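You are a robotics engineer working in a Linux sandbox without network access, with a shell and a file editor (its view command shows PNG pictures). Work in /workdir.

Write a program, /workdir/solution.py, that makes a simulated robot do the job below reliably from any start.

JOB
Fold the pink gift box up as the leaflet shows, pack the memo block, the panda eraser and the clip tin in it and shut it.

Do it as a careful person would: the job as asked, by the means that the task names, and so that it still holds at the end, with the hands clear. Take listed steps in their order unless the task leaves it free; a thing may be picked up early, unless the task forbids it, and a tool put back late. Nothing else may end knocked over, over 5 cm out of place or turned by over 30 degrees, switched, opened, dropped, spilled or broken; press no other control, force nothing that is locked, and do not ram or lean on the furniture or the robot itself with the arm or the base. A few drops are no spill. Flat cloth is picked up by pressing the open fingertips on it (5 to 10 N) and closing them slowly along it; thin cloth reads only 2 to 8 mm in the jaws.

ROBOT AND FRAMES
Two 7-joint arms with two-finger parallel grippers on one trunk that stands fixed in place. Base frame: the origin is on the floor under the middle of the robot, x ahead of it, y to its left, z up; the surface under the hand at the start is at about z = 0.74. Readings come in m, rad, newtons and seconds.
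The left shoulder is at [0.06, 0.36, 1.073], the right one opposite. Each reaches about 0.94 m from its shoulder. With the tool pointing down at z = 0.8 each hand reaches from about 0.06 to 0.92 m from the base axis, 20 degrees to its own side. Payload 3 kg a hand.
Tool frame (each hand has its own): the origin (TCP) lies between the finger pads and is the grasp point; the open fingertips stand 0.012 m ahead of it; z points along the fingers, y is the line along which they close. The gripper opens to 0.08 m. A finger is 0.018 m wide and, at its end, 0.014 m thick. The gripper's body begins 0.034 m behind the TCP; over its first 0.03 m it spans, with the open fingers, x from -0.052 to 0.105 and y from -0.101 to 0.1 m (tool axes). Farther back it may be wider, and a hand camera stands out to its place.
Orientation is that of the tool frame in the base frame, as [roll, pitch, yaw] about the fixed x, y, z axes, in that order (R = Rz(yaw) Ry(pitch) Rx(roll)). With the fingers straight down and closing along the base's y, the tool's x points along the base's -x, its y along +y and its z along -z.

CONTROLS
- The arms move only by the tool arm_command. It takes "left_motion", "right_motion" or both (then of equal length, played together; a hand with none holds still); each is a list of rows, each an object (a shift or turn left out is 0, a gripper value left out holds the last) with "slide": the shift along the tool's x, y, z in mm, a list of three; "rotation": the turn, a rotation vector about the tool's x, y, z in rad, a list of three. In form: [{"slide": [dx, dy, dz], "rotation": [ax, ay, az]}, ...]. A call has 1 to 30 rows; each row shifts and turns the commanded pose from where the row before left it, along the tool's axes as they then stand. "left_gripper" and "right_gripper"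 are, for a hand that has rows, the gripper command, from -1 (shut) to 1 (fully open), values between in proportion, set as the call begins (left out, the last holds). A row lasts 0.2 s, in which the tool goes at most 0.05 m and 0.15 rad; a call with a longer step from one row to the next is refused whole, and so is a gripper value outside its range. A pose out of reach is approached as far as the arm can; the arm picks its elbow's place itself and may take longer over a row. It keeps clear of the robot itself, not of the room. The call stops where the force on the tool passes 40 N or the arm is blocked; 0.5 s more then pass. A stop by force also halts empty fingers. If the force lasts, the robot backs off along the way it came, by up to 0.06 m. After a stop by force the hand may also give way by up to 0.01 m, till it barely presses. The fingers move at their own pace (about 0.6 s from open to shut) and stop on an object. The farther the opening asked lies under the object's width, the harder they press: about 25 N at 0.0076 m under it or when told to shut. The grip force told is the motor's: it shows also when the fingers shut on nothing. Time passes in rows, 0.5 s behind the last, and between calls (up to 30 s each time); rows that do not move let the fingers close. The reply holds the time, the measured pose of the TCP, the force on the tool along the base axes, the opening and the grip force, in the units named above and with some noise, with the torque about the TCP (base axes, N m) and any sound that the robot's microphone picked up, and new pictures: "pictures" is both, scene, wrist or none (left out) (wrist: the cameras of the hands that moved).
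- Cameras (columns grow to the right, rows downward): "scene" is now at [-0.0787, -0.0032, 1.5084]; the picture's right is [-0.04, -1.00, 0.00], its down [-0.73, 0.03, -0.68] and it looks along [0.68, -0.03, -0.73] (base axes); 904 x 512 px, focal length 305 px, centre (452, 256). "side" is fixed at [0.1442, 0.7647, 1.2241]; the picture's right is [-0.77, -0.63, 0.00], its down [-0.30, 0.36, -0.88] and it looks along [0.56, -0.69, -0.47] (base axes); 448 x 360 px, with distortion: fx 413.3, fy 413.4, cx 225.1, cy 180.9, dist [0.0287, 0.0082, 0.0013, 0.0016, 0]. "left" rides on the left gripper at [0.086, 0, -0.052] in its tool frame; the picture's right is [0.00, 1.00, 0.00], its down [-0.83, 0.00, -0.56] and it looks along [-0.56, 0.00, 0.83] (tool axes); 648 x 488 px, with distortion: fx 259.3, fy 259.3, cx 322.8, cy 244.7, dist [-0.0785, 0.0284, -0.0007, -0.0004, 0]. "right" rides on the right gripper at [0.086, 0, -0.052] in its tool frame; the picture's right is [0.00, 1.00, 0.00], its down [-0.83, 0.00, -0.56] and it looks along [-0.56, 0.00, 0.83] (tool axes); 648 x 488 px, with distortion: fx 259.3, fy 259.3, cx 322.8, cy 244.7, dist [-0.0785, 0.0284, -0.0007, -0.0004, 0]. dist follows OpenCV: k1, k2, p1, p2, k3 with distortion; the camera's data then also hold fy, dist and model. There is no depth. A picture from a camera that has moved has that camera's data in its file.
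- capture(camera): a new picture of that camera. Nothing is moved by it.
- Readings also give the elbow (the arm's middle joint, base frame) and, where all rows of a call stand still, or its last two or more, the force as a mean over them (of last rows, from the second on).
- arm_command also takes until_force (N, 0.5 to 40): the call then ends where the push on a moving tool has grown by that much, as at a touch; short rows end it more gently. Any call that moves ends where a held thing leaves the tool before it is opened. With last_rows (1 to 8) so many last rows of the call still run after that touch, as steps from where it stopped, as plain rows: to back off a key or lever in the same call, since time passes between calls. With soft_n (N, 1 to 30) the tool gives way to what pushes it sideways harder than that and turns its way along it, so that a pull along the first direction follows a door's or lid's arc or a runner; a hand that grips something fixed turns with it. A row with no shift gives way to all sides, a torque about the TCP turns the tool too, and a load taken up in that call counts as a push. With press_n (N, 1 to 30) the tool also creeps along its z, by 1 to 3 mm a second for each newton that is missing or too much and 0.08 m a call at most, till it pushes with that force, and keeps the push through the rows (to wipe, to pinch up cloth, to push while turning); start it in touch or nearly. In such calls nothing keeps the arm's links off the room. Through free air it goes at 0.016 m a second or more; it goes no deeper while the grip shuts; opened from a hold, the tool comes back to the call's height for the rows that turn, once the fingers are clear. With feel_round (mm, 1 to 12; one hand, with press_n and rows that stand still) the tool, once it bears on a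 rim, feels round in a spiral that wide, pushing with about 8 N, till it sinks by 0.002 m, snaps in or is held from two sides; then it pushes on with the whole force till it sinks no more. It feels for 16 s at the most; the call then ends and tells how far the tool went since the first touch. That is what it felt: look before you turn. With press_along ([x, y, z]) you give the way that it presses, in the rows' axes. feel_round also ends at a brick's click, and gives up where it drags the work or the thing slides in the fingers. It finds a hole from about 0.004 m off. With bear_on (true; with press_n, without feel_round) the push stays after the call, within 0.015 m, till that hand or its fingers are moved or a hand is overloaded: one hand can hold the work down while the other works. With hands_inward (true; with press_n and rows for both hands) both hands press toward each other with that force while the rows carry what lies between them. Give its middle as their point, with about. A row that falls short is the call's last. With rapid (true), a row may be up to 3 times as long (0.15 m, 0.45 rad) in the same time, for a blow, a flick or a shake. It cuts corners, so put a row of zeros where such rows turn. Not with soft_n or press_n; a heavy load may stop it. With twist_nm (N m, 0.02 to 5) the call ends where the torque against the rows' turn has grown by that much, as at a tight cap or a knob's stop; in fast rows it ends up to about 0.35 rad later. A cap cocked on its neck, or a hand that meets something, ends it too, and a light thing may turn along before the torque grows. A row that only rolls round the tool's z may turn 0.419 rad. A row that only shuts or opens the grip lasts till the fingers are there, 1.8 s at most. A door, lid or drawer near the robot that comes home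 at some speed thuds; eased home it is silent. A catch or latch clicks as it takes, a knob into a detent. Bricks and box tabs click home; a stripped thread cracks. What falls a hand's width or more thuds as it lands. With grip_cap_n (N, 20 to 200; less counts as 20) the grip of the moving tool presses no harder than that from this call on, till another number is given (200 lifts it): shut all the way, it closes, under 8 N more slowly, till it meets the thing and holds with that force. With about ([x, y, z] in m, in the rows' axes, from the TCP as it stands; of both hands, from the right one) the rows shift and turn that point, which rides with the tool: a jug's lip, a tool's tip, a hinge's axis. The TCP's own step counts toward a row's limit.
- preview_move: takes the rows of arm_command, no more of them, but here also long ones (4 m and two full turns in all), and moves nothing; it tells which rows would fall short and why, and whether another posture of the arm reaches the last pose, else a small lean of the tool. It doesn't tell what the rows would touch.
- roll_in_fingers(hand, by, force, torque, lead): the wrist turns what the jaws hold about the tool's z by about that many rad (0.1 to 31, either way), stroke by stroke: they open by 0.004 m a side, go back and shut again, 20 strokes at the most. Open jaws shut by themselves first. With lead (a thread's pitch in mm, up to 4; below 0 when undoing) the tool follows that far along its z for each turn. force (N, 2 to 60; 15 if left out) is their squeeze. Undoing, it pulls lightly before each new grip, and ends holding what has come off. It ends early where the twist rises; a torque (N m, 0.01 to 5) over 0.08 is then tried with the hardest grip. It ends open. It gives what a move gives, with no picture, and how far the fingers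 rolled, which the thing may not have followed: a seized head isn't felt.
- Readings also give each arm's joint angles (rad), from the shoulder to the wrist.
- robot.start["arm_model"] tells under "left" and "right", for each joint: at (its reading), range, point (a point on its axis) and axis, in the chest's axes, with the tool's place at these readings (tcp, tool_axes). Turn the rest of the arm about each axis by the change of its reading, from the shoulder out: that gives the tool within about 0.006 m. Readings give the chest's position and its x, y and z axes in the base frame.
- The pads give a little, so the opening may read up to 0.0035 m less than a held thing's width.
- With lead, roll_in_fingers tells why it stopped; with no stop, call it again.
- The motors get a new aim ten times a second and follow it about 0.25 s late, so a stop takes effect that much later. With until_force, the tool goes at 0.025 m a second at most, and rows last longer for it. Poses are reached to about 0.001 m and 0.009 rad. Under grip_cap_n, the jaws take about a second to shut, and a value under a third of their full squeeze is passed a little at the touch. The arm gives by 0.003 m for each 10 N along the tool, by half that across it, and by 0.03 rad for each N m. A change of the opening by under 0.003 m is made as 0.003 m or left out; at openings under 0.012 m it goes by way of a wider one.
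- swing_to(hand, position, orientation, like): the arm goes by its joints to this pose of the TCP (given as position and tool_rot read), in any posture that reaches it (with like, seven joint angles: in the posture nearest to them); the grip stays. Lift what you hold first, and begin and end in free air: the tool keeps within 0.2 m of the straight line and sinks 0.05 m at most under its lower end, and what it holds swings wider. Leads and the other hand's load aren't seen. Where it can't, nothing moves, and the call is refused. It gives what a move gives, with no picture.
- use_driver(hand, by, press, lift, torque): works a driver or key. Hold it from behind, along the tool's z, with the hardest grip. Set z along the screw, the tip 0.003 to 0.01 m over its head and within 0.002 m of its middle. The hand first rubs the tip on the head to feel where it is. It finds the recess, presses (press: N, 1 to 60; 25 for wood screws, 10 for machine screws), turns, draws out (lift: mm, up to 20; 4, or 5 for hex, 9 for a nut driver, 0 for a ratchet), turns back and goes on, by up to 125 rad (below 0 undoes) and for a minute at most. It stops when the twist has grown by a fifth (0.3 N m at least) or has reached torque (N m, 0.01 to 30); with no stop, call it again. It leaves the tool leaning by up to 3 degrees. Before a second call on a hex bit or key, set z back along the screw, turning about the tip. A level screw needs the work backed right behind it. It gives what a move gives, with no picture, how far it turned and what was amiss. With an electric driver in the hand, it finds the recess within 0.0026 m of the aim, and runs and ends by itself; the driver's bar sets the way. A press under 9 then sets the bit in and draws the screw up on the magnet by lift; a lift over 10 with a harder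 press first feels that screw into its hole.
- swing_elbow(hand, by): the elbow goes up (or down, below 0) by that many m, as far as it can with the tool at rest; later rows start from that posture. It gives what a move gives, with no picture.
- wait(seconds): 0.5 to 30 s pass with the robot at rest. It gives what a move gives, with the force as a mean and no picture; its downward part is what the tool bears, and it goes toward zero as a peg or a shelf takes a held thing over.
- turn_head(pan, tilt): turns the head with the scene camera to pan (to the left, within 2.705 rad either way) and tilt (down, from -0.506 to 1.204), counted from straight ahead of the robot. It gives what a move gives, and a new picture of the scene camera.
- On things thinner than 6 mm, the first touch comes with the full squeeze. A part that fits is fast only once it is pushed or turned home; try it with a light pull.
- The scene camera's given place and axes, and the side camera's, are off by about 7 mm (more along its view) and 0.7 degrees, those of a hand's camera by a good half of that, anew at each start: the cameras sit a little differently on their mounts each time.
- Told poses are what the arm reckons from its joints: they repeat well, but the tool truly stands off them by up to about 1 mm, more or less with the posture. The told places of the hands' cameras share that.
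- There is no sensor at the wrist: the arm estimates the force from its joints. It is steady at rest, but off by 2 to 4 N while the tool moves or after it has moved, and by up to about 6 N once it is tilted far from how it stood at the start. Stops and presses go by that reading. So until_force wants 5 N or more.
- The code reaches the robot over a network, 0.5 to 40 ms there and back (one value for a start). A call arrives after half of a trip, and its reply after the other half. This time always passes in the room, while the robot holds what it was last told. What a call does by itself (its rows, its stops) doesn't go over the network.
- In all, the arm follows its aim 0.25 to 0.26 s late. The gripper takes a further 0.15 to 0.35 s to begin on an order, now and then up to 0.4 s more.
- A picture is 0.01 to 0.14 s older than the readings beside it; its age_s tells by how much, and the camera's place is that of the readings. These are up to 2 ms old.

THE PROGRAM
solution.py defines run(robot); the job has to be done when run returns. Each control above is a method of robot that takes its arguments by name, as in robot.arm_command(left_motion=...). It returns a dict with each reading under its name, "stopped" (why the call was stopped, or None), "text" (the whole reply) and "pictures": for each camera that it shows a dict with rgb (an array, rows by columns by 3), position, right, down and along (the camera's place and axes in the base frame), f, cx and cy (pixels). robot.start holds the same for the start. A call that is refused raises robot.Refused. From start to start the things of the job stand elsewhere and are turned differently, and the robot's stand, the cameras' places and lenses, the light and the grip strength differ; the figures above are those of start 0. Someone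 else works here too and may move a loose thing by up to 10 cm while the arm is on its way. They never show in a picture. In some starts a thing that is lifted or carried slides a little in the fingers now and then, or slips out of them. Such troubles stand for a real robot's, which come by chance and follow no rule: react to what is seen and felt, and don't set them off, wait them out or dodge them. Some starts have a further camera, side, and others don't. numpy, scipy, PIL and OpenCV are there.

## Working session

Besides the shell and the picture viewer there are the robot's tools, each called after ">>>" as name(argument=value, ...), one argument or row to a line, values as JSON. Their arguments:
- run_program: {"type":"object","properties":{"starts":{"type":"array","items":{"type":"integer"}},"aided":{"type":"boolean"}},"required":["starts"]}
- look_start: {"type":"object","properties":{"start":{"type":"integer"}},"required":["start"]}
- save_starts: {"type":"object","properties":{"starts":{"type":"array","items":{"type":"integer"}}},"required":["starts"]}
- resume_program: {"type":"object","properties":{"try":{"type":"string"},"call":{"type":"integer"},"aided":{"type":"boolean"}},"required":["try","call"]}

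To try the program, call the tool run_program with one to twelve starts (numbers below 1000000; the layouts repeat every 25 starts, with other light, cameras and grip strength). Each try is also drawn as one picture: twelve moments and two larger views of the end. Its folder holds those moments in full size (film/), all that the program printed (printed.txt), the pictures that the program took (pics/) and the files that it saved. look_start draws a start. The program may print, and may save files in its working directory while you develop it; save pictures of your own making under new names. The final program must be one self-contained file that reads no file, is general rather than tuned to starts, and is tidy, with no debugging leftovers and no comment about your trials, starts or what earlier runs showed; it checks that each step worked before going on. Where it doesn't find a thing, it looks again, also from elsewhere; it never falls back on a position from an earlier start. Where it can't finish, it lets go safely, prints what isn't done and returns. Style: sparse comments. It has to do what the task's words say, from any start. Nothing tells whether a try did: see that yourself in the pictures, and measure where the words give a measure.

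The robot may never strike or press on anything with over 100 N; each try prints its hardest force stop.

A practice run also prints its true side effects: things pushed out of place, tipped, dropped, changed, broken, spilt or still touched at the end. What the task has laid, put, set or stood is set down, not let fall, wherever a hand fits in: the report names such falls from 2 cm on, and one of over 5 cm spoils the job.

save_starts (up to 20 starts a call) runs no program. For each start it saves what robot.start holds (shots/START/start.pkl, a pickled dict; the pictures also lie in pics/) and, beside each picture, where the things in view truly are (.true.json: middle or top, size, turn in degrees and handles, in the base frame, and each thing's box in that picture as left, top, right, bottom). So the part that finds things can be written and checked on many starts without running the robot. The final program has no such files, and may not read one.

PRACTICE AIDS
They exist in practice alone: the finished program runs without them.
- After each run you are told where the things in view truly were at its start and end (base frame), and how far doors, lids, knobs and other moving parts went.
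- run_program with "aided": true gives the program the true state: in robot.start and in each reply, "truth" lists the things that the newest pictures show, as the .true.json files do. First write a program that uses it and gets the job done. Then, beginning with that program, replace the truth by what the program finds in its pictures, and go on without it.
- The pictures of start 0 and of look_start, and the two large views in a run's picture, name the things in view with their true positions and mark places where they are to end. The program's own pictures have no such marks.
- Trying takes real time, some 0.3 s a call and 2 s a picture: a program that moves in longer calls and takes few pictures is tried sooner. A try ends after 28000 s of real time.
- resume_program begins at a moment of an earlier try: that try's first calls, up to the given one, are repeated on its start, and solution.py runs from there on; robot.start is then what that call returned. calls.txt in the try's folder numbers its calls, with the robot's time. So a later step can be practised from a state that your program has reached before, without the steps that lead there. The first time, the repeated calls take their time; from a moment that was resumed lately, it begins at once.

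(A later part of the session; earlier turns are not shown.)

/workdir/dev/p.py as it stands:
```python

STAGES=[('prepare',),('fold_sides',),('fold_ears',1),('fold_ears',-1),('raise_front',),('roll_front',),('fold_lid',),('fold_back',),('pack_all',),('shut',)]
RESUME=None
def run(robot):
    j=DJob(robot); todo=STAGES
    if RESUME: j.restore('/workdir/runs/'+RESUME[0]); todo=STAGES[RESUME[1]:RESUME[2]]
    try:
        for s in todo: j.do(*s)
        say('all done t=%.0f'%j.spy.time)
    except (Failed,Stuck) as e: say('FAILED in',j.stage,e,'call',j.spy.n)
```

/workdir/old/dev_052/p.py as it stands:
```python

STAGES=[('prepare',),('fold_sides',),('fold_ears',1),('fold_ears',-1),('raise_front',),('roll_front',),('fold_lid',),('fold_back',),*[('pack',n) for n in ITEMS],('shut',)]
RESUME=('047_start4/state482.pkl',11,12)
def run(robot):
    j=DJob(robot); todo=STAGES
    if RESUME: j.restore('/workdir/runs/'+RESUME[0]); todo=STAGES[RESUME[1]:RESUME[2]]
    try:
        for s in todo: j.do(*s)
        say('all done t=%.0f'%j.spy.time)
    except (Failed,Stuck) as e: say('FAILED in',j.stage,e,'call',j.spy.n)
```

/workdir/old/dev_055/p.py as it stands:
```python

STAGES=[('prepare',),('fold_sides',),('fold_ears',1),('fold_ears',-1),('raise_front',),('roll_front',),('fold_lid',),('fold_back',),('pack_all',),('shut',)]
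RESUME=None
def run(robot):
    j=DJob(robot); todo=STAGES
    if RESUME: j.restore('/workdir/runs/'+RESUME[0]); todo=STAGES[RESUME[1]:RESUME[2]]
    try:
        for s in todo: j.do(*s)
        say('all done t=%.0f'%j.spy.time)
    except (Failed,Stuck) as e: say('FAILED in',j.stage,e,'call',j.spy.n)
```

>>> run_program(
  starts=[65,67,72,63],
  aided=true,
)

```text
start 65: the program ran to its end; ended at 1067 s after 606 calls; force stops 3, the hardest at 40 N; side effects: none; picture: runs/060_start65/film.png
truly, at the start (base frame, m): pink gift box middle [0.573, -0.025, 0.741], turned 5.0 degrees; memo block middle [0.601, -0.338, 0.753], turned 67.0 degrees; pink gift box inside top [0.572, -0.023, 0.743], turned 5.0 degrees; panda eraser middle [0.529, -0.303, 0.752], turned 58.0 degrees; clip tin middle [0.68, -0.377, 0.753], turned 64.0 degrees; blue present tray middle [0.608, -0.341, 0.746], turned -26.0 degrees; pink gift box left back ear middle [0.448, 0.07, 0.741], turned to 0.0 degrees (shut 90.0, open 0.0); pink gift box left side middle [0.457, -0.035, 0.741], turned to 0.0 degrees (shut 90.0, open 0.0); pink gift box left lid wing middle [0.448, 0.175, 0.741], turned to 0.0 degrees (shut 90.0, open 0.0); pink gift box back wall middle [0.563, 0.081, 0.741], turned to -0.0 degrees (shut 90.0, open 0.0); pink gift box lid middle [0.554, 0.182, 0.741], turned to 0.0 degrees (shut 90.0, open 0.0); pink gift box left front ear middle [0.467, -0.142, 0.741], turned to -0.0 degrees (shut 90.0, open 0.0); pink gift box inner wall middle [0.587, -0.186, 0.741], turned to 0.0 degrees (shut 90.0, open 0.0); pink gift box wall top middle [0.585, -0.158, 0.741], turned to -0.0 degrees (shut 90.0, open 0.0); pink gift box front wall middle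 [0.582, -0.131, 0.741], turned to -0.0 degrees (shut 90.0, open 0.0); pink gift box lid flap middle [0.545, 0.278, 0.741], turned to 0.0 degrees (shut 90.0, open 0.0)
truly, at the end (base frame, m): pink gift box middle [0.565, 0.072, 0.741], turned -1.0 degrees; memo block middle [0.6, 0.089, 0.752], turned 89.0 degrees; pink gift box inside top [0.565, 0.073, 0.743], turned -1.0 degrees; panda eraser middle [0.563, 0.039, 0.751], turned 179.0 degrees; clip tin middle [0.526, 0.088, 0.752], turned 61.0 degrees; pink gift box wall top middle [0.564, -0.007, 0.791], turned to 80.1 degrees (shut 90.0, open 0.0); pink gift box front wall middle [0.564, -0.01, 0.766], turned to 89.5 degrees (shut 90.0, open 0.0); pink gift box inner wall middle [0.564, -0.003, 0.768], turned to 99.0 degrees (shut 90.0, open 0.0); pink gift box lid flap middle [0.564, 0.001, 0.765], turned to 85.5 degrees (shut 90.0, open 0.0); pink gift box left front ear middle [0.501, -0.006, 0.766], turned to 89.6 degrees (shut 90.0, open 0.0); pink gift box right front ear middle [0.626, -0.008, 0.766], turned to 89.6 degrees (shut 90.0, open 0.0); pink gift box lid middle [0.565, 0.079, 0.788], turned to 94.3 degrees (shut 90.0, open 0.0); pink gift box left lid wing middle [0.477, 0.077, 0.769], turned to 87.8 degrees (shut 90.0, open 0.0); pink gift box left side middle [0.473, 0.073, 0.766], turned to 89.5 degrees (shut 90.0, open 0.0); pink gift box left back ear middle [0.501, 0.151, 0.766], turned to 89.8 degrees (shut 90.0, open 0.0); pink gift box back wall middle [0.566, 0.154, 0.766], turned to 87.6 degrees (shut 90.0, open 0.0)
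truly, parts that move: pink gift box left back ear turns from 90 (shut) to 0 (open) degrees: 0 at the start, -21.1 to 157.5 on the way, 89.8 at the end; pink gift box left side turns from 90 (shut) to 0 (open) degrees: 0 at the start, 0 to 145.4 on the way, 89.5 at the end; pink gift box left lid wing turns from 90 (shut) to 0 (open) degrees: 0 at the start, 0 to 147.2 on the way, 87.8 at the end; pink gift box back wall turns from 90 (shut) to 0 (open) degrees: -0 at the start, -8 to 90.5 on the way, 87.6 at the end; pink gift box lid turns from 90 (shut) to 0 (open) degrees: 0 at the start, -0.3 to 94.3 on the way, 94.3 at the end; pink gift box left front ear turns from 90 (shut) to 0 (open) degrees: -0 at the start, -20.7 to 157.4 on the way, 89.6 at the end; pink gift box inner wall turns from 90 (shut) to 0 (open) degrees: 0 at the start, 0 to 110.7 on the way, 99 at the end; pink gift box wall top turns from 90 (shut) to 0 (open) degrees: -0 at the start, -0.4 to 98.5 on the way, 80.1 at the end
HARD at call 116
RETREAT Stuck('stopped in row 6 (left hand): the force on the tool passed its limit at 40 N (the r call 116
HARD at call 128
RETREAT Stuck('stopped in row 7 (left hand): the force on the tool passed its limit at 40 N (the r call 128
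HARD at call 161
RETREAT Stuck('stopped in row 1 (right hand): the force on the tool passed its limit at 40 N (the  call 161
all done t=1067

start 67: the program ran to its end; ended at 1072 s after 601 calls; force stops 2, the hardest at 40 N; side effects: none; picture: runs/060_start67/film.png
truly, at the start (base frame, m): pink gift box middle [0.603, 0.114, 0.741], turned 11.0 degrees; memo block middle [0.664, -0.27, 0.753], turned 41.0 degrees; pink gift box inside top [0.602, 0.115, 0.743], turned 11.0 degrees; panda eraser middle [0.614, -0.207, 0.752], turned 32.0 degrees; clip tin middle [0.718, -0.339, 0.753], turned 38.0 degrees; pink gift box right back ear middle [0.697, 0.239, 0.741], turned to 0.0 degrees (shut 90.0, open 0.0); pink gift box right side middle [0.717, 0.135, 0.741], turned to 0.0 degrees (shut 90.0, open 0.0); pink gift box back wall middle [0.583, 0.218, 0.741], turned to -0.0 degrees (shut 90.0, open 0.0); gift box leaflet middle [0.922, 0.13, 0.873], turned -80.0 degrees; blue present tray middle [0.669, -0.276, 0.746], turned -52.0 degrees; pink gift box left front ear middle [0.508, -0.013, 0.741], turned to -0.0 degrees (shut 90.0, open 0.0); pink gift box right lid wing middle [0.668, 0.34, 0.741], turned to 0.0 degrees (shut 90.0, open 0.0); pink gift box lid middle [0.565, 0.317, 0.741], turned to 0.0 degrees (shut 90.0, open 0.0); pink gift box right front ear middle [0.737, 0.029, 0.741], turned to -0.0 degrees (shut 90.0, open 0.0); pink gift box inner wall middle [0.632, -0.045, 0.741], turned to 0.0 degrees (shut 90.0, open 0.0); pink gift box front wall middle [0.622, 0.009, 0.741], turned to -0.0 degrees (shut 90.0, open 0.0)
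truly, at the end (base frame, m): pink gift box middle [0.564, 0.067, 0.741], turned 0.0 degrees; memo block middle [0.599, 0.082, 0.752], turned 90.0 degrees; pink gift box inside top [0.564, 0.069, 0.743], turned 0.0 degrees; panda eraser middle [0.565, 0.031, 0.751], turned 0.0 degrees; clip tin middle [0.525, 0.081, 0.752], turned 37.0 degrees; pink gift box wall top middle [0.565, -0.011, 0.791], turned to 81.5 degrees (shut 90.0, open 0.0); pink gift box front wall middle [0.565, -0.015, 0.766], turned to 89.5 degrees (shut 90.0, open 0.0); pink gift box inner wall middle [0.565, -0.008, 0.767], turned to 97.6 degrees (shut 90.0, open 0.0); pink gift box lid flap middle [0.565, -0.003, 0.765], turned to 85.4 degrees (shut 90.0, open 0.0); pink gift box right front ear middle [0.627, -0.011, 0.766], turned to 89.6 degrees (shut 90.0, open 0.0); pink gift box left front ear middle [0.502, -0.012, 0.766], turned to 89.6 degrees (shut 90.0, open 0.0); pink gift box lid middle [0.564, 0.074, 0.788], turned to 94.3 degrees (shut 90.0, open 0.0); pink gift box left lid wing middle [0.477, 0.071, 0.769], turned to 87.9 degrees (shut 90.0, open 0.0); pink gift box left side middle [0.473, 0.066, 0.766], turned to 89.6 degrees (shut 90.0, open 0.0); pink gift box left back ear middle [0.5, 0.145, 0.766], turned to 89.7 degrees (shut 90.0, open 0.0); pink gift box back wall middle [0.564, 0.15, 0.766], turned to 87.6 degrees (shut 90.0, open 0.0)
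truly, parts that move: pink gift box right back ear turns from 90 (shut) to 0 (open) degrees: 0 at the start, -22.6 to 157.9 on the way, 89.7 at the end; pink gift box right side turns from 90 (shut) to 0 (open) degrees: 0 at the start, 0 to 146.1 on the way, 89.6 at the end; pink gift box back wall turns from 90 (shut) to 0 (open) degrees: -0 at the start, -7.9 to 90.5 on the way, 87.6 at the end; pink gift box left front ear turns from 90 (shut) to 0 (open) degrees: -0 at the start, -23.8 to 156.3 on the way, 89.6 at the end; pink gift box right lid wing turns from 90 (shut) to 0 (open) degrees: 0 at the start, 0 to 151.3 on the way, 87.9 at the end; pink gift box lid turns from 90 (shut) to 0 (open) degrees: 0 at the start, -0.4 to 94.3 on the way, 94.3 at the end; pink gift box right front ear turns from 90 (shut) to 0 (open) degrees: -0 at the start, -22.3 to 158.7 on the way, 89.6 at the end; pink gift box inner wall turns from 90 (shut) to 0 (open) degrees: 0 at the start, 0 to 106.3 on the way, 97.6 at the end
HARD at call 49
RETREAT Stuck('stopped in row 11 (left hand): the force on the tool passed its limit at 40 N (the  call 49
HARD at call 321
RETREAT Stuck('stopped in row 2 (left hand): the force on the tool passed its limit at 40 N (the r call 322
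all done t=1072

start 72: the program ran to its end; ended at 913 s after 490 calls; force stops 0; side effects: none; picture: runs/060_start72/film.png
truly, at the start (base frame, m): pink gift box middle [0.589, 0.139, 0.741], turned 22.0 degrees; memo block middle [0.543, -0.221, 0.753], turned 6.0 degrees; pink gift box inside top [0.588, 0.141, 0.743], turned 22.0 degrees; panda eraser middle [0.539, -0.141, 0.752], turned -3.0 degrees; clip tin middle [0.549, -0.308, 0.753], turned 3.0 degrees; pink gift box back wall middle [0.549, 0.238, 0.741], turned to -0.0 degrees (shut 90.0, open 0.0); pink gift box right back ear middle [0.657, 0.28, 0.741], turned to 0.0 degrees (shut 90.0, open 0.0); pink gift box lid middle [0.512, 0.332, 0.741], turned to 0.0 degrees (shut 90.0, open 0.0); pink gift box right side middle [0.697, 0.182, 0.741], turned to 0.0 degrees (shut 90.0, open 0.0); pink gift box right lid wing middle [0.609, 0.374, 0.741], turned to 0.0 degrees (shut 90.0, open 0.0); pink gift box left back ear middle [0.442, 0.195, 0.741], turned to 0.0 degrees (shut 90.0, open 0.0); blue present tray middle [0.544, -0.229, 0.746], turned -87.0 degrees; pink gift box left side middle [0.481, 0.096, 0.741], turned to 0.0 degrees (shut 90.0, open 0.0); pink gift box left lid wing middle [0.412, 0.296, 0.741], turned to 0.0 degrees (shut 90.0, open 0.0); pink gift box front wall middle [0.628, 0.041, 0.741], turned to -0.0 degrees (shut 90.0, open 0.0); pink gift box lid flap middle [0.476, 0.422, 0.741], turned to 0.0 degrees (shut 90.0, open 0.0)
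truly, at the end (base frame, m): pink gift box middle [0.565, 0.072, 0.741], turned -1.0 degrees; memo block middle [0.599, 0.09, 0.752], turned -91.0 degrees; pink gift box inside top [0.565, 0.074, 0.743], turned -1.0 degrees; panda eraser middle [0.563, 0.039, 0.751], turned -3.0 degrees; clip tin middle [0.525, 0.091, 0.752], turned -8.0 degrees; pink gift box wall top middle [0.564, -0.006, 0.791], turned to 80.6 degrees (shut 90.0, open 0.0); pink gift box front wall middle [0.564, -0.01, 0.766], turned to 89.5 degrees (shut 90.0, open 0.0); pink gift box inner wall middle [0.564, -0.003, 0.767], turned to 98.4 degrees (shut 90.0, open 0.0); pink gift box lid flap middle [0.564, 0.002, 0.764], turned to 84.9 degrees (shut 90.0, open 0.0); pink gift box right front ear middle [0.626, -0.007, 0.766], turned to 89.6 degrees (shut 90.0, open 0.0); pink gift box left front ear middle [0.501, -0.006, 0.766], turned to 89.6 degrees (shut 90.0, open 0.0); blue present tray middle [0.544, -0.229, 0.746], turned -86.0 degrees; pink gift box lid middle [0.565, 0.079, 0.787], turned to 94.9 degrees (shut 90.0, open 0.0); pink gift box left lid wing middle [0.477, 0.078, 0.768], turned to 87.9 degrees (shut 90.0, open 0.0); pink gift box left side middle [0.473, 0.073, 0.766], turned to 89.7 degrees (shut 90.0, open 0.0); pink gift box left back ear middle [0.501, 0.151, 0.766], turned to 89.8 degrees (shut 90.0, open 0.0)
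truly, parts that move: pink gift box back wall turns from 90 (shut) to 0 (open) degrees: -0 at the start, -6 to 90.5 on the way, 87.6 at the end; pink gift box right back ear turns from 90 (shut) to 0 (open) degrees: 0 at the start, -21.9 to 157.4 on the way, 89.8 at the end; pink gift box lid turns from 90 (shut) to 0 (open) degrees: 0 at the start, -0.4 to 94.9 on the way, 94.9 at the end; pink gift box right side turns from 90 (shut) to 0 (open) degrees: 0 at the start, 0 to 145.8 on the way, 89.7 at the end; pink gift box right lid wing turns from 90 (shut) to 0 (open) degrees: 0 at the start, 0 to 151.3 on the way, 87.9 at the end; pink gift box left back ear turns from 90 (shut) to 0 (open) degrees: 0 at the start, -23.6 to 156.6 on the way, 89.8 at the end; pink gift box left side turns from 90 (shut) to 0 (open) degrees: 0 at the start, 0 to 146.4 on the way, 89.7 at the end; pink gift box left lid wing turns from 90 (shut) to 0 (open) degrees: 0 at the start, 0 to 149.2 on the way, 87.9 at the end
all done t=913

start 63: the program ran to its end; ended at 908 s after 490 calls; force stops 1, the hardest at 40 N; side effects: none; picture: runs/060_start63/film.png
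truly, at the start (base frame, m): pink gift box middle [0.654, 0.24, 0.741], turned 17.0 degrees; memo block middle [0.724, -0.141, 0.753], turned 155.0 degrees; pink gift box inside top [0.654, 0.241, 0.743], turned 17.0 degrees; panda eraser middle [0.687, -0.212, 0.752], turned 146.0 degrees; clip tin middle [0.765, -0.063, 0.753], turned 152.0 degrees; pink gift box back wall middle [0.623, 0.341, 0.741], turned to -0.0 degrees (shut 90.0, open 0.0); pink gift box left back ear middle [0.513, 0.307, 0.741], turned to 0.0 degrees (shut 90.0, open 0.0); pink gift box left side middle [0.543, 0.206, 0.741], turned to 0.0 degrees (shut 90.0, open 0.0); pink gift box lid middle [0.594, 0.438, 0.741], turned to 0.0 degrees (shut 90.0, open 0.0); pink gift box left lid wing middle [0.492, 0.41, 0.741], turned to 0.0 degrees (shut 90.0, open 0.0); pink gift box front wall middle [0.685, 0.138, 0.741], turned to -0.0 degrees (shut 90.0, open 0.0); pink gift box left front ear middle [0.575, 0.103, 0.741], turned to -0.0 degrees (shut 90.0, open 0.0); pink gift box right back ear middle [0.735, 0.375, 0.741], turned to 0.0 degrees (shut 90.0, open 0.0); pink gift box right side middle [0.766, 0.273, 0.741], turned to 0.0 degrees (shut 90.0, open 0.0); pink gift box wall top middle [0.694, 0.111, 0.741], turned to -0.0 degrees (shut 90.0, open 0.0); pink gift box right lid wing middle [0.694, 0.472, 0.741], turned to 0.0 degrees (shut 90.0, open 0.0)
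truly, at the end (base frame, m): pink gift box middle [0.561, 0.135, 0.741], turned 0.0 degrees; memo block middle [0.597, 0.15, 0.752], turned 90.0 degrees; pink gift box inside top [0.561, 0.137, 0.743], turned 0.0 degrees; panda eraser middle [0.558, 0.101, 0.751], turned 180.0 degrees; clip tin middle [0.525, 0.152, 0.752], turned 127.0 degrees; pink gift box wall top middle [0.56, 0.056, 0.791], turned to 81.2 degrees (shut 90.0, open 0.0); pink gift box front wall middle [0.56, 0.053, 0.766], turned to 89.5 degrees (shut 90.0, open 0.0); pink gift box inner wall middle [0.56, 0.06, 0.767], turned to 97.9 degrees (shut 90.0, open 0.0); pink gift box lid flap middle [0.56, 0.065, 0.764], turned to 84.9 degrees (shut 90.0, open 0.0); pink gift box left front ear middle [0.498, 0.057, 0.766], turned to 89.6 degrees (shut 90.0, open 0.0); pink gift box right front ear middle [0.622, 0.056, 0.766], turned to 89.6 degrees (shut 90.0, open 0.0); pink gift box lid middle [0.561, 0.142, 0.787], turned to 94.9 degrees (shut 90.0, open 0.0); pink gift box left lid wing middle [0.473, 0.14, 0.768], turned to 87.9 degrees (shut 90.0, open 0.0); pink gift box left side middle [0.469, 0.136, 0.766], turned to 89.7 degrees (shut 90.0, open 0.0); pink gift box left back ear middle [0.497, 0.214, 0.766], turned to 89.8 degrees (shut 90.0, open 0.0); pink gift box back wall middle [0.561, 0.218, 0.766], turned to 87.6 degrees (shut 90.0, open 0.0)
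truly, parts that move: pink gift box back wall turns from 90 (shut) to 0 (open) degrees: -0 at the start, -6.9 to 90.5 on the way, 87.6 at the end; pink gift box left back ear turns from 90 (shut) to 0 (open) degrees: 0 at the start, -24.2 to 156.9 on the way, 89.8 at the end; pink gift box left side turns from 90 (shut) to 0 (open) degrees: 0 at the start, 0 to 146.6 on the way, 89.7 at the end; pink gift box lid turns from 90 (shut) to 0 (open) degrees: 0 at the start, -0.5 to 94.9 on the way, 94.9 at the end; pink gift box left lid wing turns from 90 (shut) to 0 (open) degrees: 0 at the start, 0 to 150.1 on the way, 87.9 at the end; pink gift box front wall turns from 90 (shut) to 0 (open) degrees: -0 at the start, -1.1 to 90.9 on the way, 89.5 at the end; pink gift box left front ear turns from 90 (shut) to 0 (open) degrees: -0 at the start, -23.8 to 157.7 on the way, 89.6 at the end; pink gift box right back ear turns from 90 (shut) to 0 (open) degrees: 0 at the start, -22.8 to 157.1 on the way, 89.8 at the end
HARD at call 213
RETREAT Stuck('stopped in row 2 (left hand): the force on the tool passed its limit at 40 N (the r call 214
all done t=908
```

```bash
cd /workdir; ls; ls dev; wc -l dev/{core,shape,see,job0,fold,pack,job1,main}.py; cat dev/r.sh
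```

```text
__pycache__
build.sh
dev
dev_old
joints.txt
log.txt
old
pics
runs
shots
solution.py
start0
base0.py
base1.py
clear.py
core.py
dbg.py
ev.py
fault.py
fold.py
job0.py
job1.py
kin.py
lg.sh
lib.py
m.py
main.py
maps.py
p.py
p_full.py
p_main.py
pack.py
r.sh
see.py
shape.py
sw.py
t1.py
t10.py
t11.py
t12.py
t13.py
t14.py
t15.py
t16.py
t17.py
t18.py
t19.py
t2.py
t20.py
t21.py
t22.py
t23.py
t24.py
t3.py
t4.py
t5.py
t6.py
t7.py
t8.py
t9.py
v.py
  178 dev/core.py
   91 dev/shape.py
  263 dev/see.py
  257 dev/job0.py
  218 dev/fold.py
  147 dev/pack.py
  206 dev/job1.py
   24 dev/main.py
 1384 total
#!/bin/sh
# r.sh [state from to]
cd /workdir
if [ -n "$1" ]; then sed -i "s#^RESUME=.*#RESUME=('$1',$2,$3)#" dev/p.py; else sed -i "s#^RESUME=.*#RESUME=None#" dev/p.py; fi
sh build.sh
```

```bash
cd /workdir/dev; cat core.py shape.py
```

```text
import contextlib
import copy
import re
from collections import namedtuple

import numpy as np
import cv2
from scipy.ndimage import map_coordinates
from scipy.spatial.transform import Rotation

HANDS = ("left", "right")
UP = np.array([0.0, 0.0, 1.0])
TIP = 11.7                      # fingertips ahead of the TCP; all lengths are in mm
FINGER = (8.7, 13.5)            # a fingertip's half width and its thickness
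CARD = 3.0


def vec(*parts):
    return np.array(parts, float)


def turn(axis, degrees):
    return Rotation.from_rotvec(np.radians(degrees) * np.asarray(axis, float)).as_matrix()


def rx(degrees):
    return turn((1, 0, 0), degrees)


def ry(degrees):
    return turn((0, 1, 0), degrees)


def rz(degrees):
    return turn((0, 0, 1), degrees)


def sind(degrees):
    return np.sin(np.radians(degrees))


def cosd(degrees):
    return np.cos(np.radians(degrees))


ALONG = np.diag([-1.0, 1.0, -1.0])      # fingers down, closing along y
ACROSS = {"left": rz(-90) @ ALONG, "right": rz(90) @ ALONG}     # closing along x, camera outward


class Failed(Exception):
    """The job can't go on."""


class Stuck(Exception):
    """A move ran into something or fell short."""


class Frame:
    """A place on the table and a heading."""

    def __init__(self, x, y, z, yaw):
        self.origin, self.yaw, self.axes = vec(x, y, z), yaw, rz(yaw)

    def out(self, point):
        return self.origin + self.axes @ np.asarray(point, float)

    def into(self, point):
        return self.axes.T @ (np.asarray(point, float) - self.origin)

    def distance(self, other):
        """About how far a point of the box lies from its place in the other frame."""
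        return np.linalg.norm(self.origin - other.origin) + 2 * abs(self.yaw - other.yaw)


WORLD = Frame(0, 0, 0, 0)


class Arms:
    """Moves the hands through poses given in a frame."""

    def __init__(self, robot):
        self.robot = robot
        self.reply = robot.start
        self.aim = {hand: self.pose(hand) for hand in HANDS}
        self.bearing, self.sounds = set(), []

    def pose(self, hand):
        rot = Rotation.from_euler("xyz", self.reply[hand + "_tool_rot"]).as_matrix()
        return 1000 * vec(*self.reply[hand + "_position"]), rot

    def force(self, hand):
        return vec(*self.reply[hand + "_force"])

    def opening(self, hand):
        return 1000 * self.reply[hand + "_gripper_width"]

    def note(self, reply):
        self.reply = reply
        self.sounds += re.findall(r"heard: (.*)", reply["text"])
        return reply

    def call(self, hand, rows, opening=None, **options):
        if opening is not None:
            options[hand + "_gripper"] = float(np.clip(opening / 40 - 1, -1, 1))
            options["grip_cap_n"] = 200 if opening else 24
        reply = self.note(self.robot.arm_command(**{hand + "_motion": rows}, **options))
        if re.search("passed its limit|was blocked|leant on", reply["text"]):
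            self.settle(hand)
            raise Stuck(reply["stopped"] or "an arm met something")
        return reply

    def wait(self, seconds):
        self.note(self.robot.wait(seconds=seconds))

    def swing(self, hand, control, **options):
        with contextlib.suppress(self.robot.Refused):
            self.note(control(hand=hand, **options))
            self.settle(hand)

    def path(self, hand, frame, poses, step):
        """Cuts the way through the poses into pieces that fit in a row each."""
        start, rot = self.aim[hand]
        path = []
        for point, axes in poses:
            end, goal = frame.out(point), frame.axes @ axes
            twist = Rotation.from_matrix(rot.T @ goal).as_rotvec()
            count = int(np.ceil(max(1, np.linalg.norm(end - start) / step, np.linalg.norm(twist) / 0.12)))
            path += [(start + (end - start) * s, rot @ Rotation.from_rotvec(twist * s).as_matrix())
                     for s in np.linspace(0, 1, count + 1)[1:]]
            start, rot = end, goal
        return path

    def rows(self, hand, path):
        rows = []
        for end, goal in path:
            start, rot = self.aim[hand]
            rows.append({"slide": (rot.T @ (end - start)).tolist(),
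                         "rotation": Rotation.from_matrix(rot.T @ goal).as_rotvec().tolist()})
            self.aim[hand] = end, goal
        return rows

    def move(self, hand, frame, poses, step=35, carrying=False, slack=5, **options):
        """Returns False if a touch that was asked for, or the loss of a load, ended the move."""
        self.let_up(hand)
        path = self.path(hand, frame, poses, step)
        while path:
            reply = self.call(hand, self.rows(hand, path[:30]), **options)
            why, done = reply["stopped"] or "", 30
            short = [1000 * float(metres) for metres in re.findall(r"short by ([\d.]+) m", reply["text"])]
            touched = "as much as was asked" in reply["text"]
            if why or short or touched:
                self.settle(hand)
            if "held thing" in why and not carrying:        # card that springs off the fingers
                done = min(int(re.search(r"in row (\d+)", reply["text"]).group(1)), len(path) - 1)
            elif why or touched:
                return False
            elif max(short, default=0) > slack:
                raise Stuck("a pose is out of reach")
            path = self.path(hand, WORLD, path[done:], 49)
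        return True

    def settle(self, hand):
        self.aim[hand] = self.pose(hand)

    def grip(self, hand, opening):
        self.call(hand, [{}] * 4, opening)

    def bear_on(self, hand, newtons):
        self.bearing.add(hand)
        self.call(hand, [{}] * 8, press_n=newtons, bear_on=True, press_along=(self.aim[hand][1].T @ -UP).tolist())
        self.settle(hand)

    def let_up(self, hand):
        """Ends a lasting press. Its depth is part of the robot's aim, so the aim is taken anew."""
        if hand in self.bearing:
            self.bearing.discard(hand)
            self.call(hand, [{"slide": (self.aim[hand][1].T @ UP * 25).tolist()}, {}])
            self.settle(hand)


# The blank, in the box's frame: u away from the robot, v toward the lid, origin under the base's middle.
SIDE, END, WALL = 91.5, 81.6, 49.0      # the base's half sizes and the walls' height
EAR, ROLL, FRONT = 78.2, 6.8, 102.0     # the ears' creases; the wall top; front wall to inner wall's edge
LID, FLAP, WING, LID_SIDE, TAB = 153.0, 40.4, 38.0, 87.0, 3.2
TABLE, TRAY, TRAY_FLOOR = 740.0, (270, 120), 744.0
U, V = vec(1, 0, 0), vec(0, 1, 0)
SIDES = {1: "far", -1: "near"}
ENDS = {1: "back", -1: "front"}


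def both_halves(*half):
    return list(half) + [(-u, v) for u, v in reversed(half)]


def panels():
    """Each panel's parent, a point of its crease, the way out from the crease, and its outline."""
    rim, top = END + WALL, END + WALL + LID
    found = {
        "base": (None, None, None, both_halves((SIDE, -END), (SIDE, END))),
        "front": ("base", -END * V, -V, both_halves((SIDE, -rim), (SIDE, -END))),
        "top": ("front", -rim * V, -V, both_halves((87, -rim - ROLL), (87, -rim))),
        "inner": ("top", -(rim + ROLL) * V, -V, both_halves((87, -END - FRONT), (87, -rim - ROLL))),
        "back": ("base", END * V, V, both_halves((SIDE, END), (SIDE, rim))),
        "lid": ("back", rim * V, V, both_halves((LID_SIDE, rim), (LID_SIDE, top))),
        "flap": ("lid", top * V, V, both_halves((81.5, top), (69.5, top + FLAP))),
    }
    for s, side in SIDES.items():
        found[side] = ("base", s * SIDE * U, s * U,
                       [(s * u, v) for u, v in ((SIDE, -EAR), (SIDE + WALL, -EAR), (SIDE + WALL, EAR), (SIDE, EAR))])
        found[side + " wing"] = ("lid", s * LID_SIDE * U, s * U, [(s * u, v) for u, v in (
            (87, 137), (100, 143), (112, 154.5), (122, 169.5), (127, 184), (127, 263), (87, 277.5))])
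        for e, end in ENDS.items():
            found[f"{side} {end} ear"] = (side, e * EAR * V, e * V, [(s * u, e * v) for u, v in (
                (94, EAR), (139.5, EAR), (137, 124), (126, 136), (94, 136))])
    return found


PANELS = panels()
SLOTS = [[(s * 31.5, -75.5), (s * 69, -75.5), (s * 69, -71), (s * 31.5, -71)] for s in SIDES]


def folded(angles):
    """Each panel's rotation and shift in the box's frame."""
    places = {"base": (np.eye(3), np.zeros(3))}
    for name, (parent, point, out, _) in PANELS.items():
        if parent:
            pivot = point + UP * CARD / 2
            sine, cosine = sind(angles.get(name, 0)), cosd(angles.get(name, 0))
            rot = np.eye(3) + np.outer((cosine - 1) * out + sine * UP, out) + np.outer((cosine - 1) * UP - sine * out, UP)
            places[name] = places[parent][0] @ rot, places[parent][0] @ (pivot - rot @ pivot) + places[parent][1]
    return places


def within(outline, points):
    corners = vec(*outline)
    ways, offsets = np.roll(corners, -1, 0) - corners, points[:, None, :2] - corners
    sides = ways[:, 0] * offsets[..., 1] - ways[:, 1] * offsets[..., 0]
    return (sides >= 0).all(1) | (sides <= 0).all(1)


def edge_points(spacing=5.0):
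    """Points along the edges of the panels and slots: panel, place, way along, way out, and whether it is a cut."""
    found = []
    loops = [(name, panel[3], 1) for name, panel in PANELS.items()] + [("base", slot, -1) for slot in SLOTS]
    for name, outline, sense in loops:
        corners = np.c_[vec(*outline), np.zeros(len(outline))]
        for start, end in zip(corners, np.roll(corners, -1, 0)):
            length = np.linalg.norm(end - start)
            way = (end - start) / length
            out = np.cross(way, UP) * np.sign(np.cross(way, UP) @ (start - corners.mean(0))) * sense
            for s in np.arange(length % spacing / 2 + spacing / 2, length - 2, spacing):
                point = start + way * s
                if name == "inner" and out[1] < -0.9 and 33 < abs(point[0]) < 68:
                    point = point + TAB * out
                cut = sense < 0 or not any(within(panel[3], (point + 4 * out)[None]) for panel in PANELS.values())
                found.append((name, point, way, out, cut))
    return map(np.array, zip(*found))


EDGE_NAMES, EDGE_POINTS, EDGE_WAYS, EDGE_OUTS, EDGE_CUTS = edge_points()


def placed(box, places, names, points):
    """Points of the flat blank, folded and put in the room."""
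    out = np.empty_like(points)
    for name, (rot, shift) in places.items():
        own = names == name
        out[own] = points[own] @ rot.T + shift
    return box.origin + out @ box.axes.T
```

```bash
cd /workdir/dev; cat see.py
```

```text
def sample(image, pixels):
    flat = pixels.reshape(-1, 2)
    return map_coordinates(image, [flat[:, 1], flat[:, 0]], order=1, mode="nearest").reshape(pixels.shape[:-1])


PINK = np.float32([1, -1.7, 0.7])       # weights of the log colours; blind to warm or cool light


class View:
    """A picture with its camera. A mount is the camera's error: a shift (mm) and a turn (degrees) in its axes."""

    def __init__(self, camera, picture, mount):
        self.camera, self.picture, self.mount = camera, picture, mount
        rgb = cv2.GaussianBlur(picture["rgb"].astype(np.float32), (0, 0), 0.7) + 4
        self.size = vec(*rgb.shape[1::-1])
        if camera in HANDS:
            self.size[1] = picture["cy"] + 0.32 * picture["f"]      # the fingers begin here
        pinkness = np.log(rgb) @ PINK
        cloth = (rgb[..., 1] >= np.percentile(rgb[..., 1], 60)) & (rgb.max(2) < 254)
        cloth &= pinkness <= np.percentile(pinkness[cloth], 30) + 0.12
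        rgb /= np.median(rgb[cloth], axis=0)
        red, green, blue = np.moveaxis(rgb, 2, 0)
        self.warm, self.cool, self.light = np.log(red / green), np.log(blue / green), np.log(green)
        self.redness, self.pinkness = red - green, np.log(rgb) @ PINK - 0.17

    def moved(self, mounts):
        other = copy.copy(self)
        other.mount = mounts.get(self.camera, self.mount)
        return other

    def pose(self, mount=None):
        mount = self.mount if mount is None else mount
        axes = np.array([self.picture[key] for key in ("right", "down", "along")], float).T
        return 1000 * vec(*self.picture["position"]) + axes @ mount[:3], axes @ turn(mount[3:], 1)

    def project(self, points, mount=None):
        position, axes = self.pose(mount)
        local = (points - position) @ axes
        x, y = np.clip(local[..., :2] / np.maximum(local[..., 2:], 1e-6), -3, 3).T
        k1, k2, p1, p2, k3 = self.picture.get("dist", np.zeros(5))
        r2 = x * x + y * y
        radial = 1 + r2 * (k1 + r2 * (k2 + r2 * k3))
        x, y = (x * radial + 2 * p1 * x * y + p2 * (r2 + 2 * x * x), y * radial + p1 * (r2 + 2 * y * y) + 2 * p2 * x * y)
        f = self.picture["f"]
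        return np.array([f * x + self.picture["cx"] - 0.5, self.picture.get("fy", f) * y + self.picture["cy"] - 0.5]).T

    def inside(self, pixels, margin=0):
        return ((pixels >= margin) & (pixels <= self.size - 1 - margin)).all(-1)

    def plan(self, image, xs, ys, z):
        """The image laid out on a level plane (rows along x), and where the camera sees that plane."""
        grid = np.stack([*np.meshgrid(xs, ys, indexing="ij"), np.full((len(xs), len(ys)), z)], -1)
        pixels = self.project(grid).astype(np.float32)
        flat = cv2.remap(image.astype(np.float32), pixels[..., 0], pixels[..., 1], cv2.INTER_LINEAR)
        return flat, self.inside(pixels)

    def shadow(self, points, z):
        """Where the camera's rays through the points meet a level plane."""
        position = self.pose()[0]
        return position + (points - position) * (z - position[2]) / (points[:, 2:] - position[2])

    def outline(self, box, angles, reach, among=True):
        """Pairs the model's edges that show with the nearest step from pink to not pink."""
        places = folded(angles)
        eyes = {name: rot.T @ (box.into(self.pose()[0]) - shift) for name, (rot, shift) in places.items()}
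        eye = np.array([eyes[name] for name in EDGE_NAMES])
        points = EDGE_POINTS + CARD * UP * (eye[:, 2:] > 0)
        ray = (eye - points) / np.linalg.norm(eye - points, axis=1, keepdims=True)

        def seen(points):
            return self.project(placed(box, places, EDGE_NAMES, points))

        def met(points, beyond):
            """Whether the ray through each point meets another panel, up to so many times the point's distance."""
            spots, meets = placed(Frame(0, 0, 0, 0), places, EDGE_NAMES, points), np.zeros(len(points), bool)
            for name, (rot, shift) in places.items():
                way = (spots - shift) @ rot - eyes[name]
                part = (CARD / 2 - eyes[name][2]) / (way[:, 2] + 1e-9)
                meets |= (part > 0) & (part < beyond) & (EDGE_NAMES != name) & within(
                    PANELS[name][3], eyes[name] + way * part[:, None])
            return meets

        pixels = seen(points)
        normal = (seen(points + EDGE_WAYS) - pixels) @ vec((0, 1), (-1, 0))
        normal /= np.linalg.norm(normal, axis=1, keepdims=True) + 1e-9
        normal *= np.sign(np.sum(normal * (pixels - seen(points - 5 * EDGE_OUTS)), 1, keepdims=True))
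        wide = np.sum(normal * (pixels - seen(points - 25 * EDGE_OUTS)), 1) > 4
        free = ~met(points + 2.5 * EDGE_OUTS, 9) & ~met(points + 7 * EDGE_OUTS, 9) & (EDGE_CUTS | (EDGE_NAMES != "base"))
        cut = EDGE_CUTS & (np.sum(ray * EDGE_OUTS, 1) > 0.55)
        keep = np.flatnonzero(among & (free | cut) & wide & ~met(points - 3 * EDGE_OUTS, 0.99) & self.inside(pixels, 6))
        steps = np.arange(-reach - 3, reach + 3.1, 0.5)
        lines = pixels[keep, None] + normal[keep, None] * steps[:, None]
        redness, pink = sample(self.redness, lines), sample(self.pinkness, lines)
        fall = redness[:, 4:-8] - redness[:, 8:-4]
        fall = fall * (pink[:, :-12] > 0) * (np.minimum(pink[:, 12:], pink[:, 9:-3]) < 0.03)
        best = np.argmax(fall * (1 - 0.4 * np.abs(steps[6:-6]) / reach), 1)
        near = np.abs(np.arange(fall.shape[1]) - best[:, None]) <= 3
        weight = np.maximum(fall - 0.5 * fall[np.arange(len(best)), best][:, None], 0) * near
        offset = (weight * steps[6:-6]).sum(1) / (weight.sum(1) + 1e-9)
        found = fall.max(1, initial=0) > 0.035
        use = keep[found]
        return EDGE_NAMES[use], points[use], normal[use], pixels[use] + normal[use] * offset[found, None], len(keep)


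class Fit:
    """The box's place, and the angles and mounts left free, that lay its outline on the pictures."""

    def __init__(self, views, box, angles, loose=None, calibrate=(), reaches=(14, 8, 4, 3)):
        loose = loose or {}
        mounts = {view.camera: view.mount for view in views if view.camera in calibrate}
        start = np.r_[box.origin[:2], box.yaw, [angles.get(name, 0) for name in loose], *mounts.values()]
        spread = np.r_[60, 60, 20, list(loose.values()), [4, 4, 4, 0.4, 0.4, 0.4] * len(mounts)]

        def unpack(x):
            own = x[3 + len(loose):].reshape(-1, 6)
            return Frame(x[0], x[1], TABLE, x[2]), {**angles, **dict(zip(loose, x[3:]))}, dict(zip(mounts, own))

        def misses(x):
            frame, bends, own = unpack(x)
            places = folded(bends)
            return np.concatenate([
                np.sum(normal * (view.project(placed(frame, places, names, points), own.get(view.camera)) - goal), 1)
                for view, (names, points, normal, goal, _) in zip(views, pairs)])

        x = start.copy()
        for reach in reaches:
            self.box, self.angles, self.mounts = unpack(x)
            pairs = [view.moved(self.mounts).outline(self.box, self.angles, reach) for view in views]
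            miss = misses(x)
            slopes = np.array([(misses(x + 0.05 * e) - miss) / 0.05 for e in np.eye(len(x))]).T
            change = np.zeros(len(x))
            for scale in (reach / 2, reach / 3, reach / 4, reach / 5):
                weight = 1 / (1 + ((miss + slopes @ change) / scale) ** 2) ** 2
                stiffness = slopes.T * weight @ slopes + np.diag(spread ** -2.0)
                change = np.linalg.solve(stiffness, (start - x) / spread ** 2 - slopes.T * weight @ miss)
            x += change
        self.box, self.angles, self.mounts = unpack(x)
        self.pairs, self.miss = pairs, misses(x)
        self.doubt = np.sqrt(np.diag(np.linalg.inv(stiffness)))
        self.matched = np.sum(np.abs(self.miss) < 1.5)
        self.share = self.matched / max(1, sum(pair[4] for pair in pairs))
        self.good = self.matched >= 30 and self.share >= 0.45 and self.doubt[:2].max() < 1.8


def family(name):
    return [name] + [kin for child, panel in PANELS.items() if panel[0] == name for kin in family(child)]


def measure(view, box, angles, ranges):
    """Fits the box to a view, trying each of the named panels over its whole range."""
    def support(name, angle):
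        trial = {**angles, name: angle}
        names, points, normal, goal, count = view.outline(box, trial, 2, np.isin(EDGE_NAMES, family(name)))
        return len(names) - 0.4 * count - 0.03 * abs(angle - angles.get(name, 0))

    loose = {name: 5 for name, panel in PANELS.items() if name in angles or name in ranges or panel[0] in angles}
    fit = Fit([view], box, angles, loose)
    box, angles = fit.box, dict(fit.angles)
    for name, (low, high) in ranges.items():
        angles[name] = max([angles[name], *range(low, high + 1, 3)], key=lambda angle: support(name, angle))
    return Fit([view], box, angles, loose, reaches=(6, 4, 3))


def match(views, evidence, shape, around, span, cell, yaws, z, ring=20):
    """Slides and turns a shape over a level plane. Returns how well it covers the evidence (at most 1), and where.

    evidence(view) is an image from -1 to 1; shape(yaw) gives convex outlines about the origin."""
    half = int((max(np.abs(part).max() for part in shape(0)) * 1.45 + ring) / cell)
    xs, ys = (middle + cell * np.arange(-half - span // cell, half + span // cell + 1) for middle in around[:2])
    plan = np.zeros((len(xs), len(ys)), np.float32)
    for view in reversed(views):
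        flat, seen = view.plan(evidence(view), xs, ys, z)
        plan[seen] = flat[seen]
    disc = cv2.getStructuringElement(cv2.MORPH_ELLIPSE, (2 * int(ring / cell) + 1,) * 2)
    best = (-1, None)
    for yaw in yaws:
        mask = np.zeros((2 * half + 1,) * 2, np.uint8)
        for part in shape(yaw):
            cv2.fillConvexPoly(mask, cv2.convexHull(np.round(8 * (part[:, 1::-1] / cell + half)).astype(np.int32)), 1, shift=3)
        border = cv2.dilate(mask, disc) - mask
        pattern = (mask / mask.sum() - border / border.sum()) / 2
        _, score, _, (j, i) = cv2.minMaxLoc(cv2.matchTemplate(plan, pattern.astype(np.float32), cv2.TM_CCORR))
        if score > best[0]:
            best = score, Frame(xs[i + half], ys[j + half], TABLE, yaw)
    return best


def soft(image, width=0.08):
    return np.clip(image / width, -1, 1)


def block(length, width, height=0):
    return np.array([(x * length / 2, y * width / 2, z * height / 2) for x in (-1, 1) for y in (-1, 1) for z in (-1, 1)])


def search_box(views, near, angles, span, swing):
    def shape(yaw):
        parts = [(np.c_[vec(*PANELS[name][3]), np.full(len(PANELS[name][3]), CARD)] @ rot.T + shift) @ rz(yaw).T
                 for name, (rot, shift) in folded(angles).items()]
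        return [views[0].shadow(near.origin + part, TABLE + CARD) - near.origin for part in parts]

    return match(views, lambda view: soft(view.pinkness), shape, near.origin, span, 5,
                 near.yaw + np.arange(-swing, swing + 1, 3), TABLE + CARD)


def search_tray(views, around, span):
    return match(views, lambda view: soft(np.minimum(view.cool - view.warm - 0.2, -view.light - 0.2)),
                 lambda yaw: [block(*TRAY) @ rz(yaw).T], around, span, 4, range(-90, 90, 3), TABLE + 9)


def search_edge(view, box):
    """The x of the table's front edge, where the bright cloth ends, or None."""
    xs, ys = np.arange(250, box.origin[0] + 20, 2.0), box.origin[1] + np.arange(-450, 400, 4.0)
    (light, seen), pinkness = view.plan(view.light, xs, ys, TABLE), view.plan(view.pinkness, xs, ys, TABLE)[0]
    bare = seen & (pinkness < 0)
    votes = (bare[6:] & bare[:-6] & (light[6:] > -0.4) & (light[6:] - light[:-6] > 0.15)).sum(1)
    if votes.max(initial=0) < 20:
        return None
    last = np.flatnonzero(votes >= 0.7 * votes.max())[-1]
    return xs[last + 1]


def yellow(view):
    return np.minimum(-view.cool - 0.28, 0.25 - np.abs(view.warm))


def teal(view):
    return -view.warm - np.abs(view.cool) - 0.17


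def white(view):
    """White that is brighter than its surroundings, as a thing on the cloth is within its own shadow."""
    around = cv2.GaussianBlur(view.light, (0, 0), 3000 / (view.pose()[0][2] - TABLE))
    return np.minimum(np.minimum(view.light - around - 0.02, view.light + 0.9), 0.24 - np.hypot(view.warm, view.cool))


# The corners of what shows in its colour, the turn that leaves it the same, the score that counts as found,
# and its place and turn in the box.
Item = namedtuple("Item", "corners period colour enough place")
DISC = np.array([(24.5 * cosd(a), 24.5 * sind(a), z) for a in range(0, 360, 15) for z in (-9, 9)])
ITEMS = {
    "memo block": Item(block(50, 50, 18), 90, yellow, 0.6, (36, 16, 0)),
    "clip tin": Item(DISC, 1, teal, 0.5, (-36, 16, 0)),
    "panda eraser": Item(block(50, 28) + 8 * UP, 180, white, 0.6, (0, -35, 90)),
}


def search_item(view, item, around, span, floor):
    """How well the item's best place fits, and that place."""
    gaps = 9 if view.pose()[0][2] < TABLE + 200 else 5
    image = cv2.morphologyEx(soft(item.colour(view)), cv2.MORPH_CLOSE, np.ones((gaps, gaps), np.uint8))
    z, found = floor + 9, Frame(around[0], around[1], TABLE, 0)

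    def shape(yaw):
        middle = vec(*found.origin[:2], z)
        return [view.shadow(middle + item.corners @ rz(yaw).T, z) - middle]

    for reach, cell, step in ((span, 2.5, 10), (10, 1, 5), (4, 0.5, 1)):
        yaws = np.arange(0, item.period, step) if step > 1 else found.yaw + np.arange(-4, 5)
        score, found = match([view], lambda _: image, shape, found.origin, reach, cell, yaws, z, ring=7)
    return score, found
```

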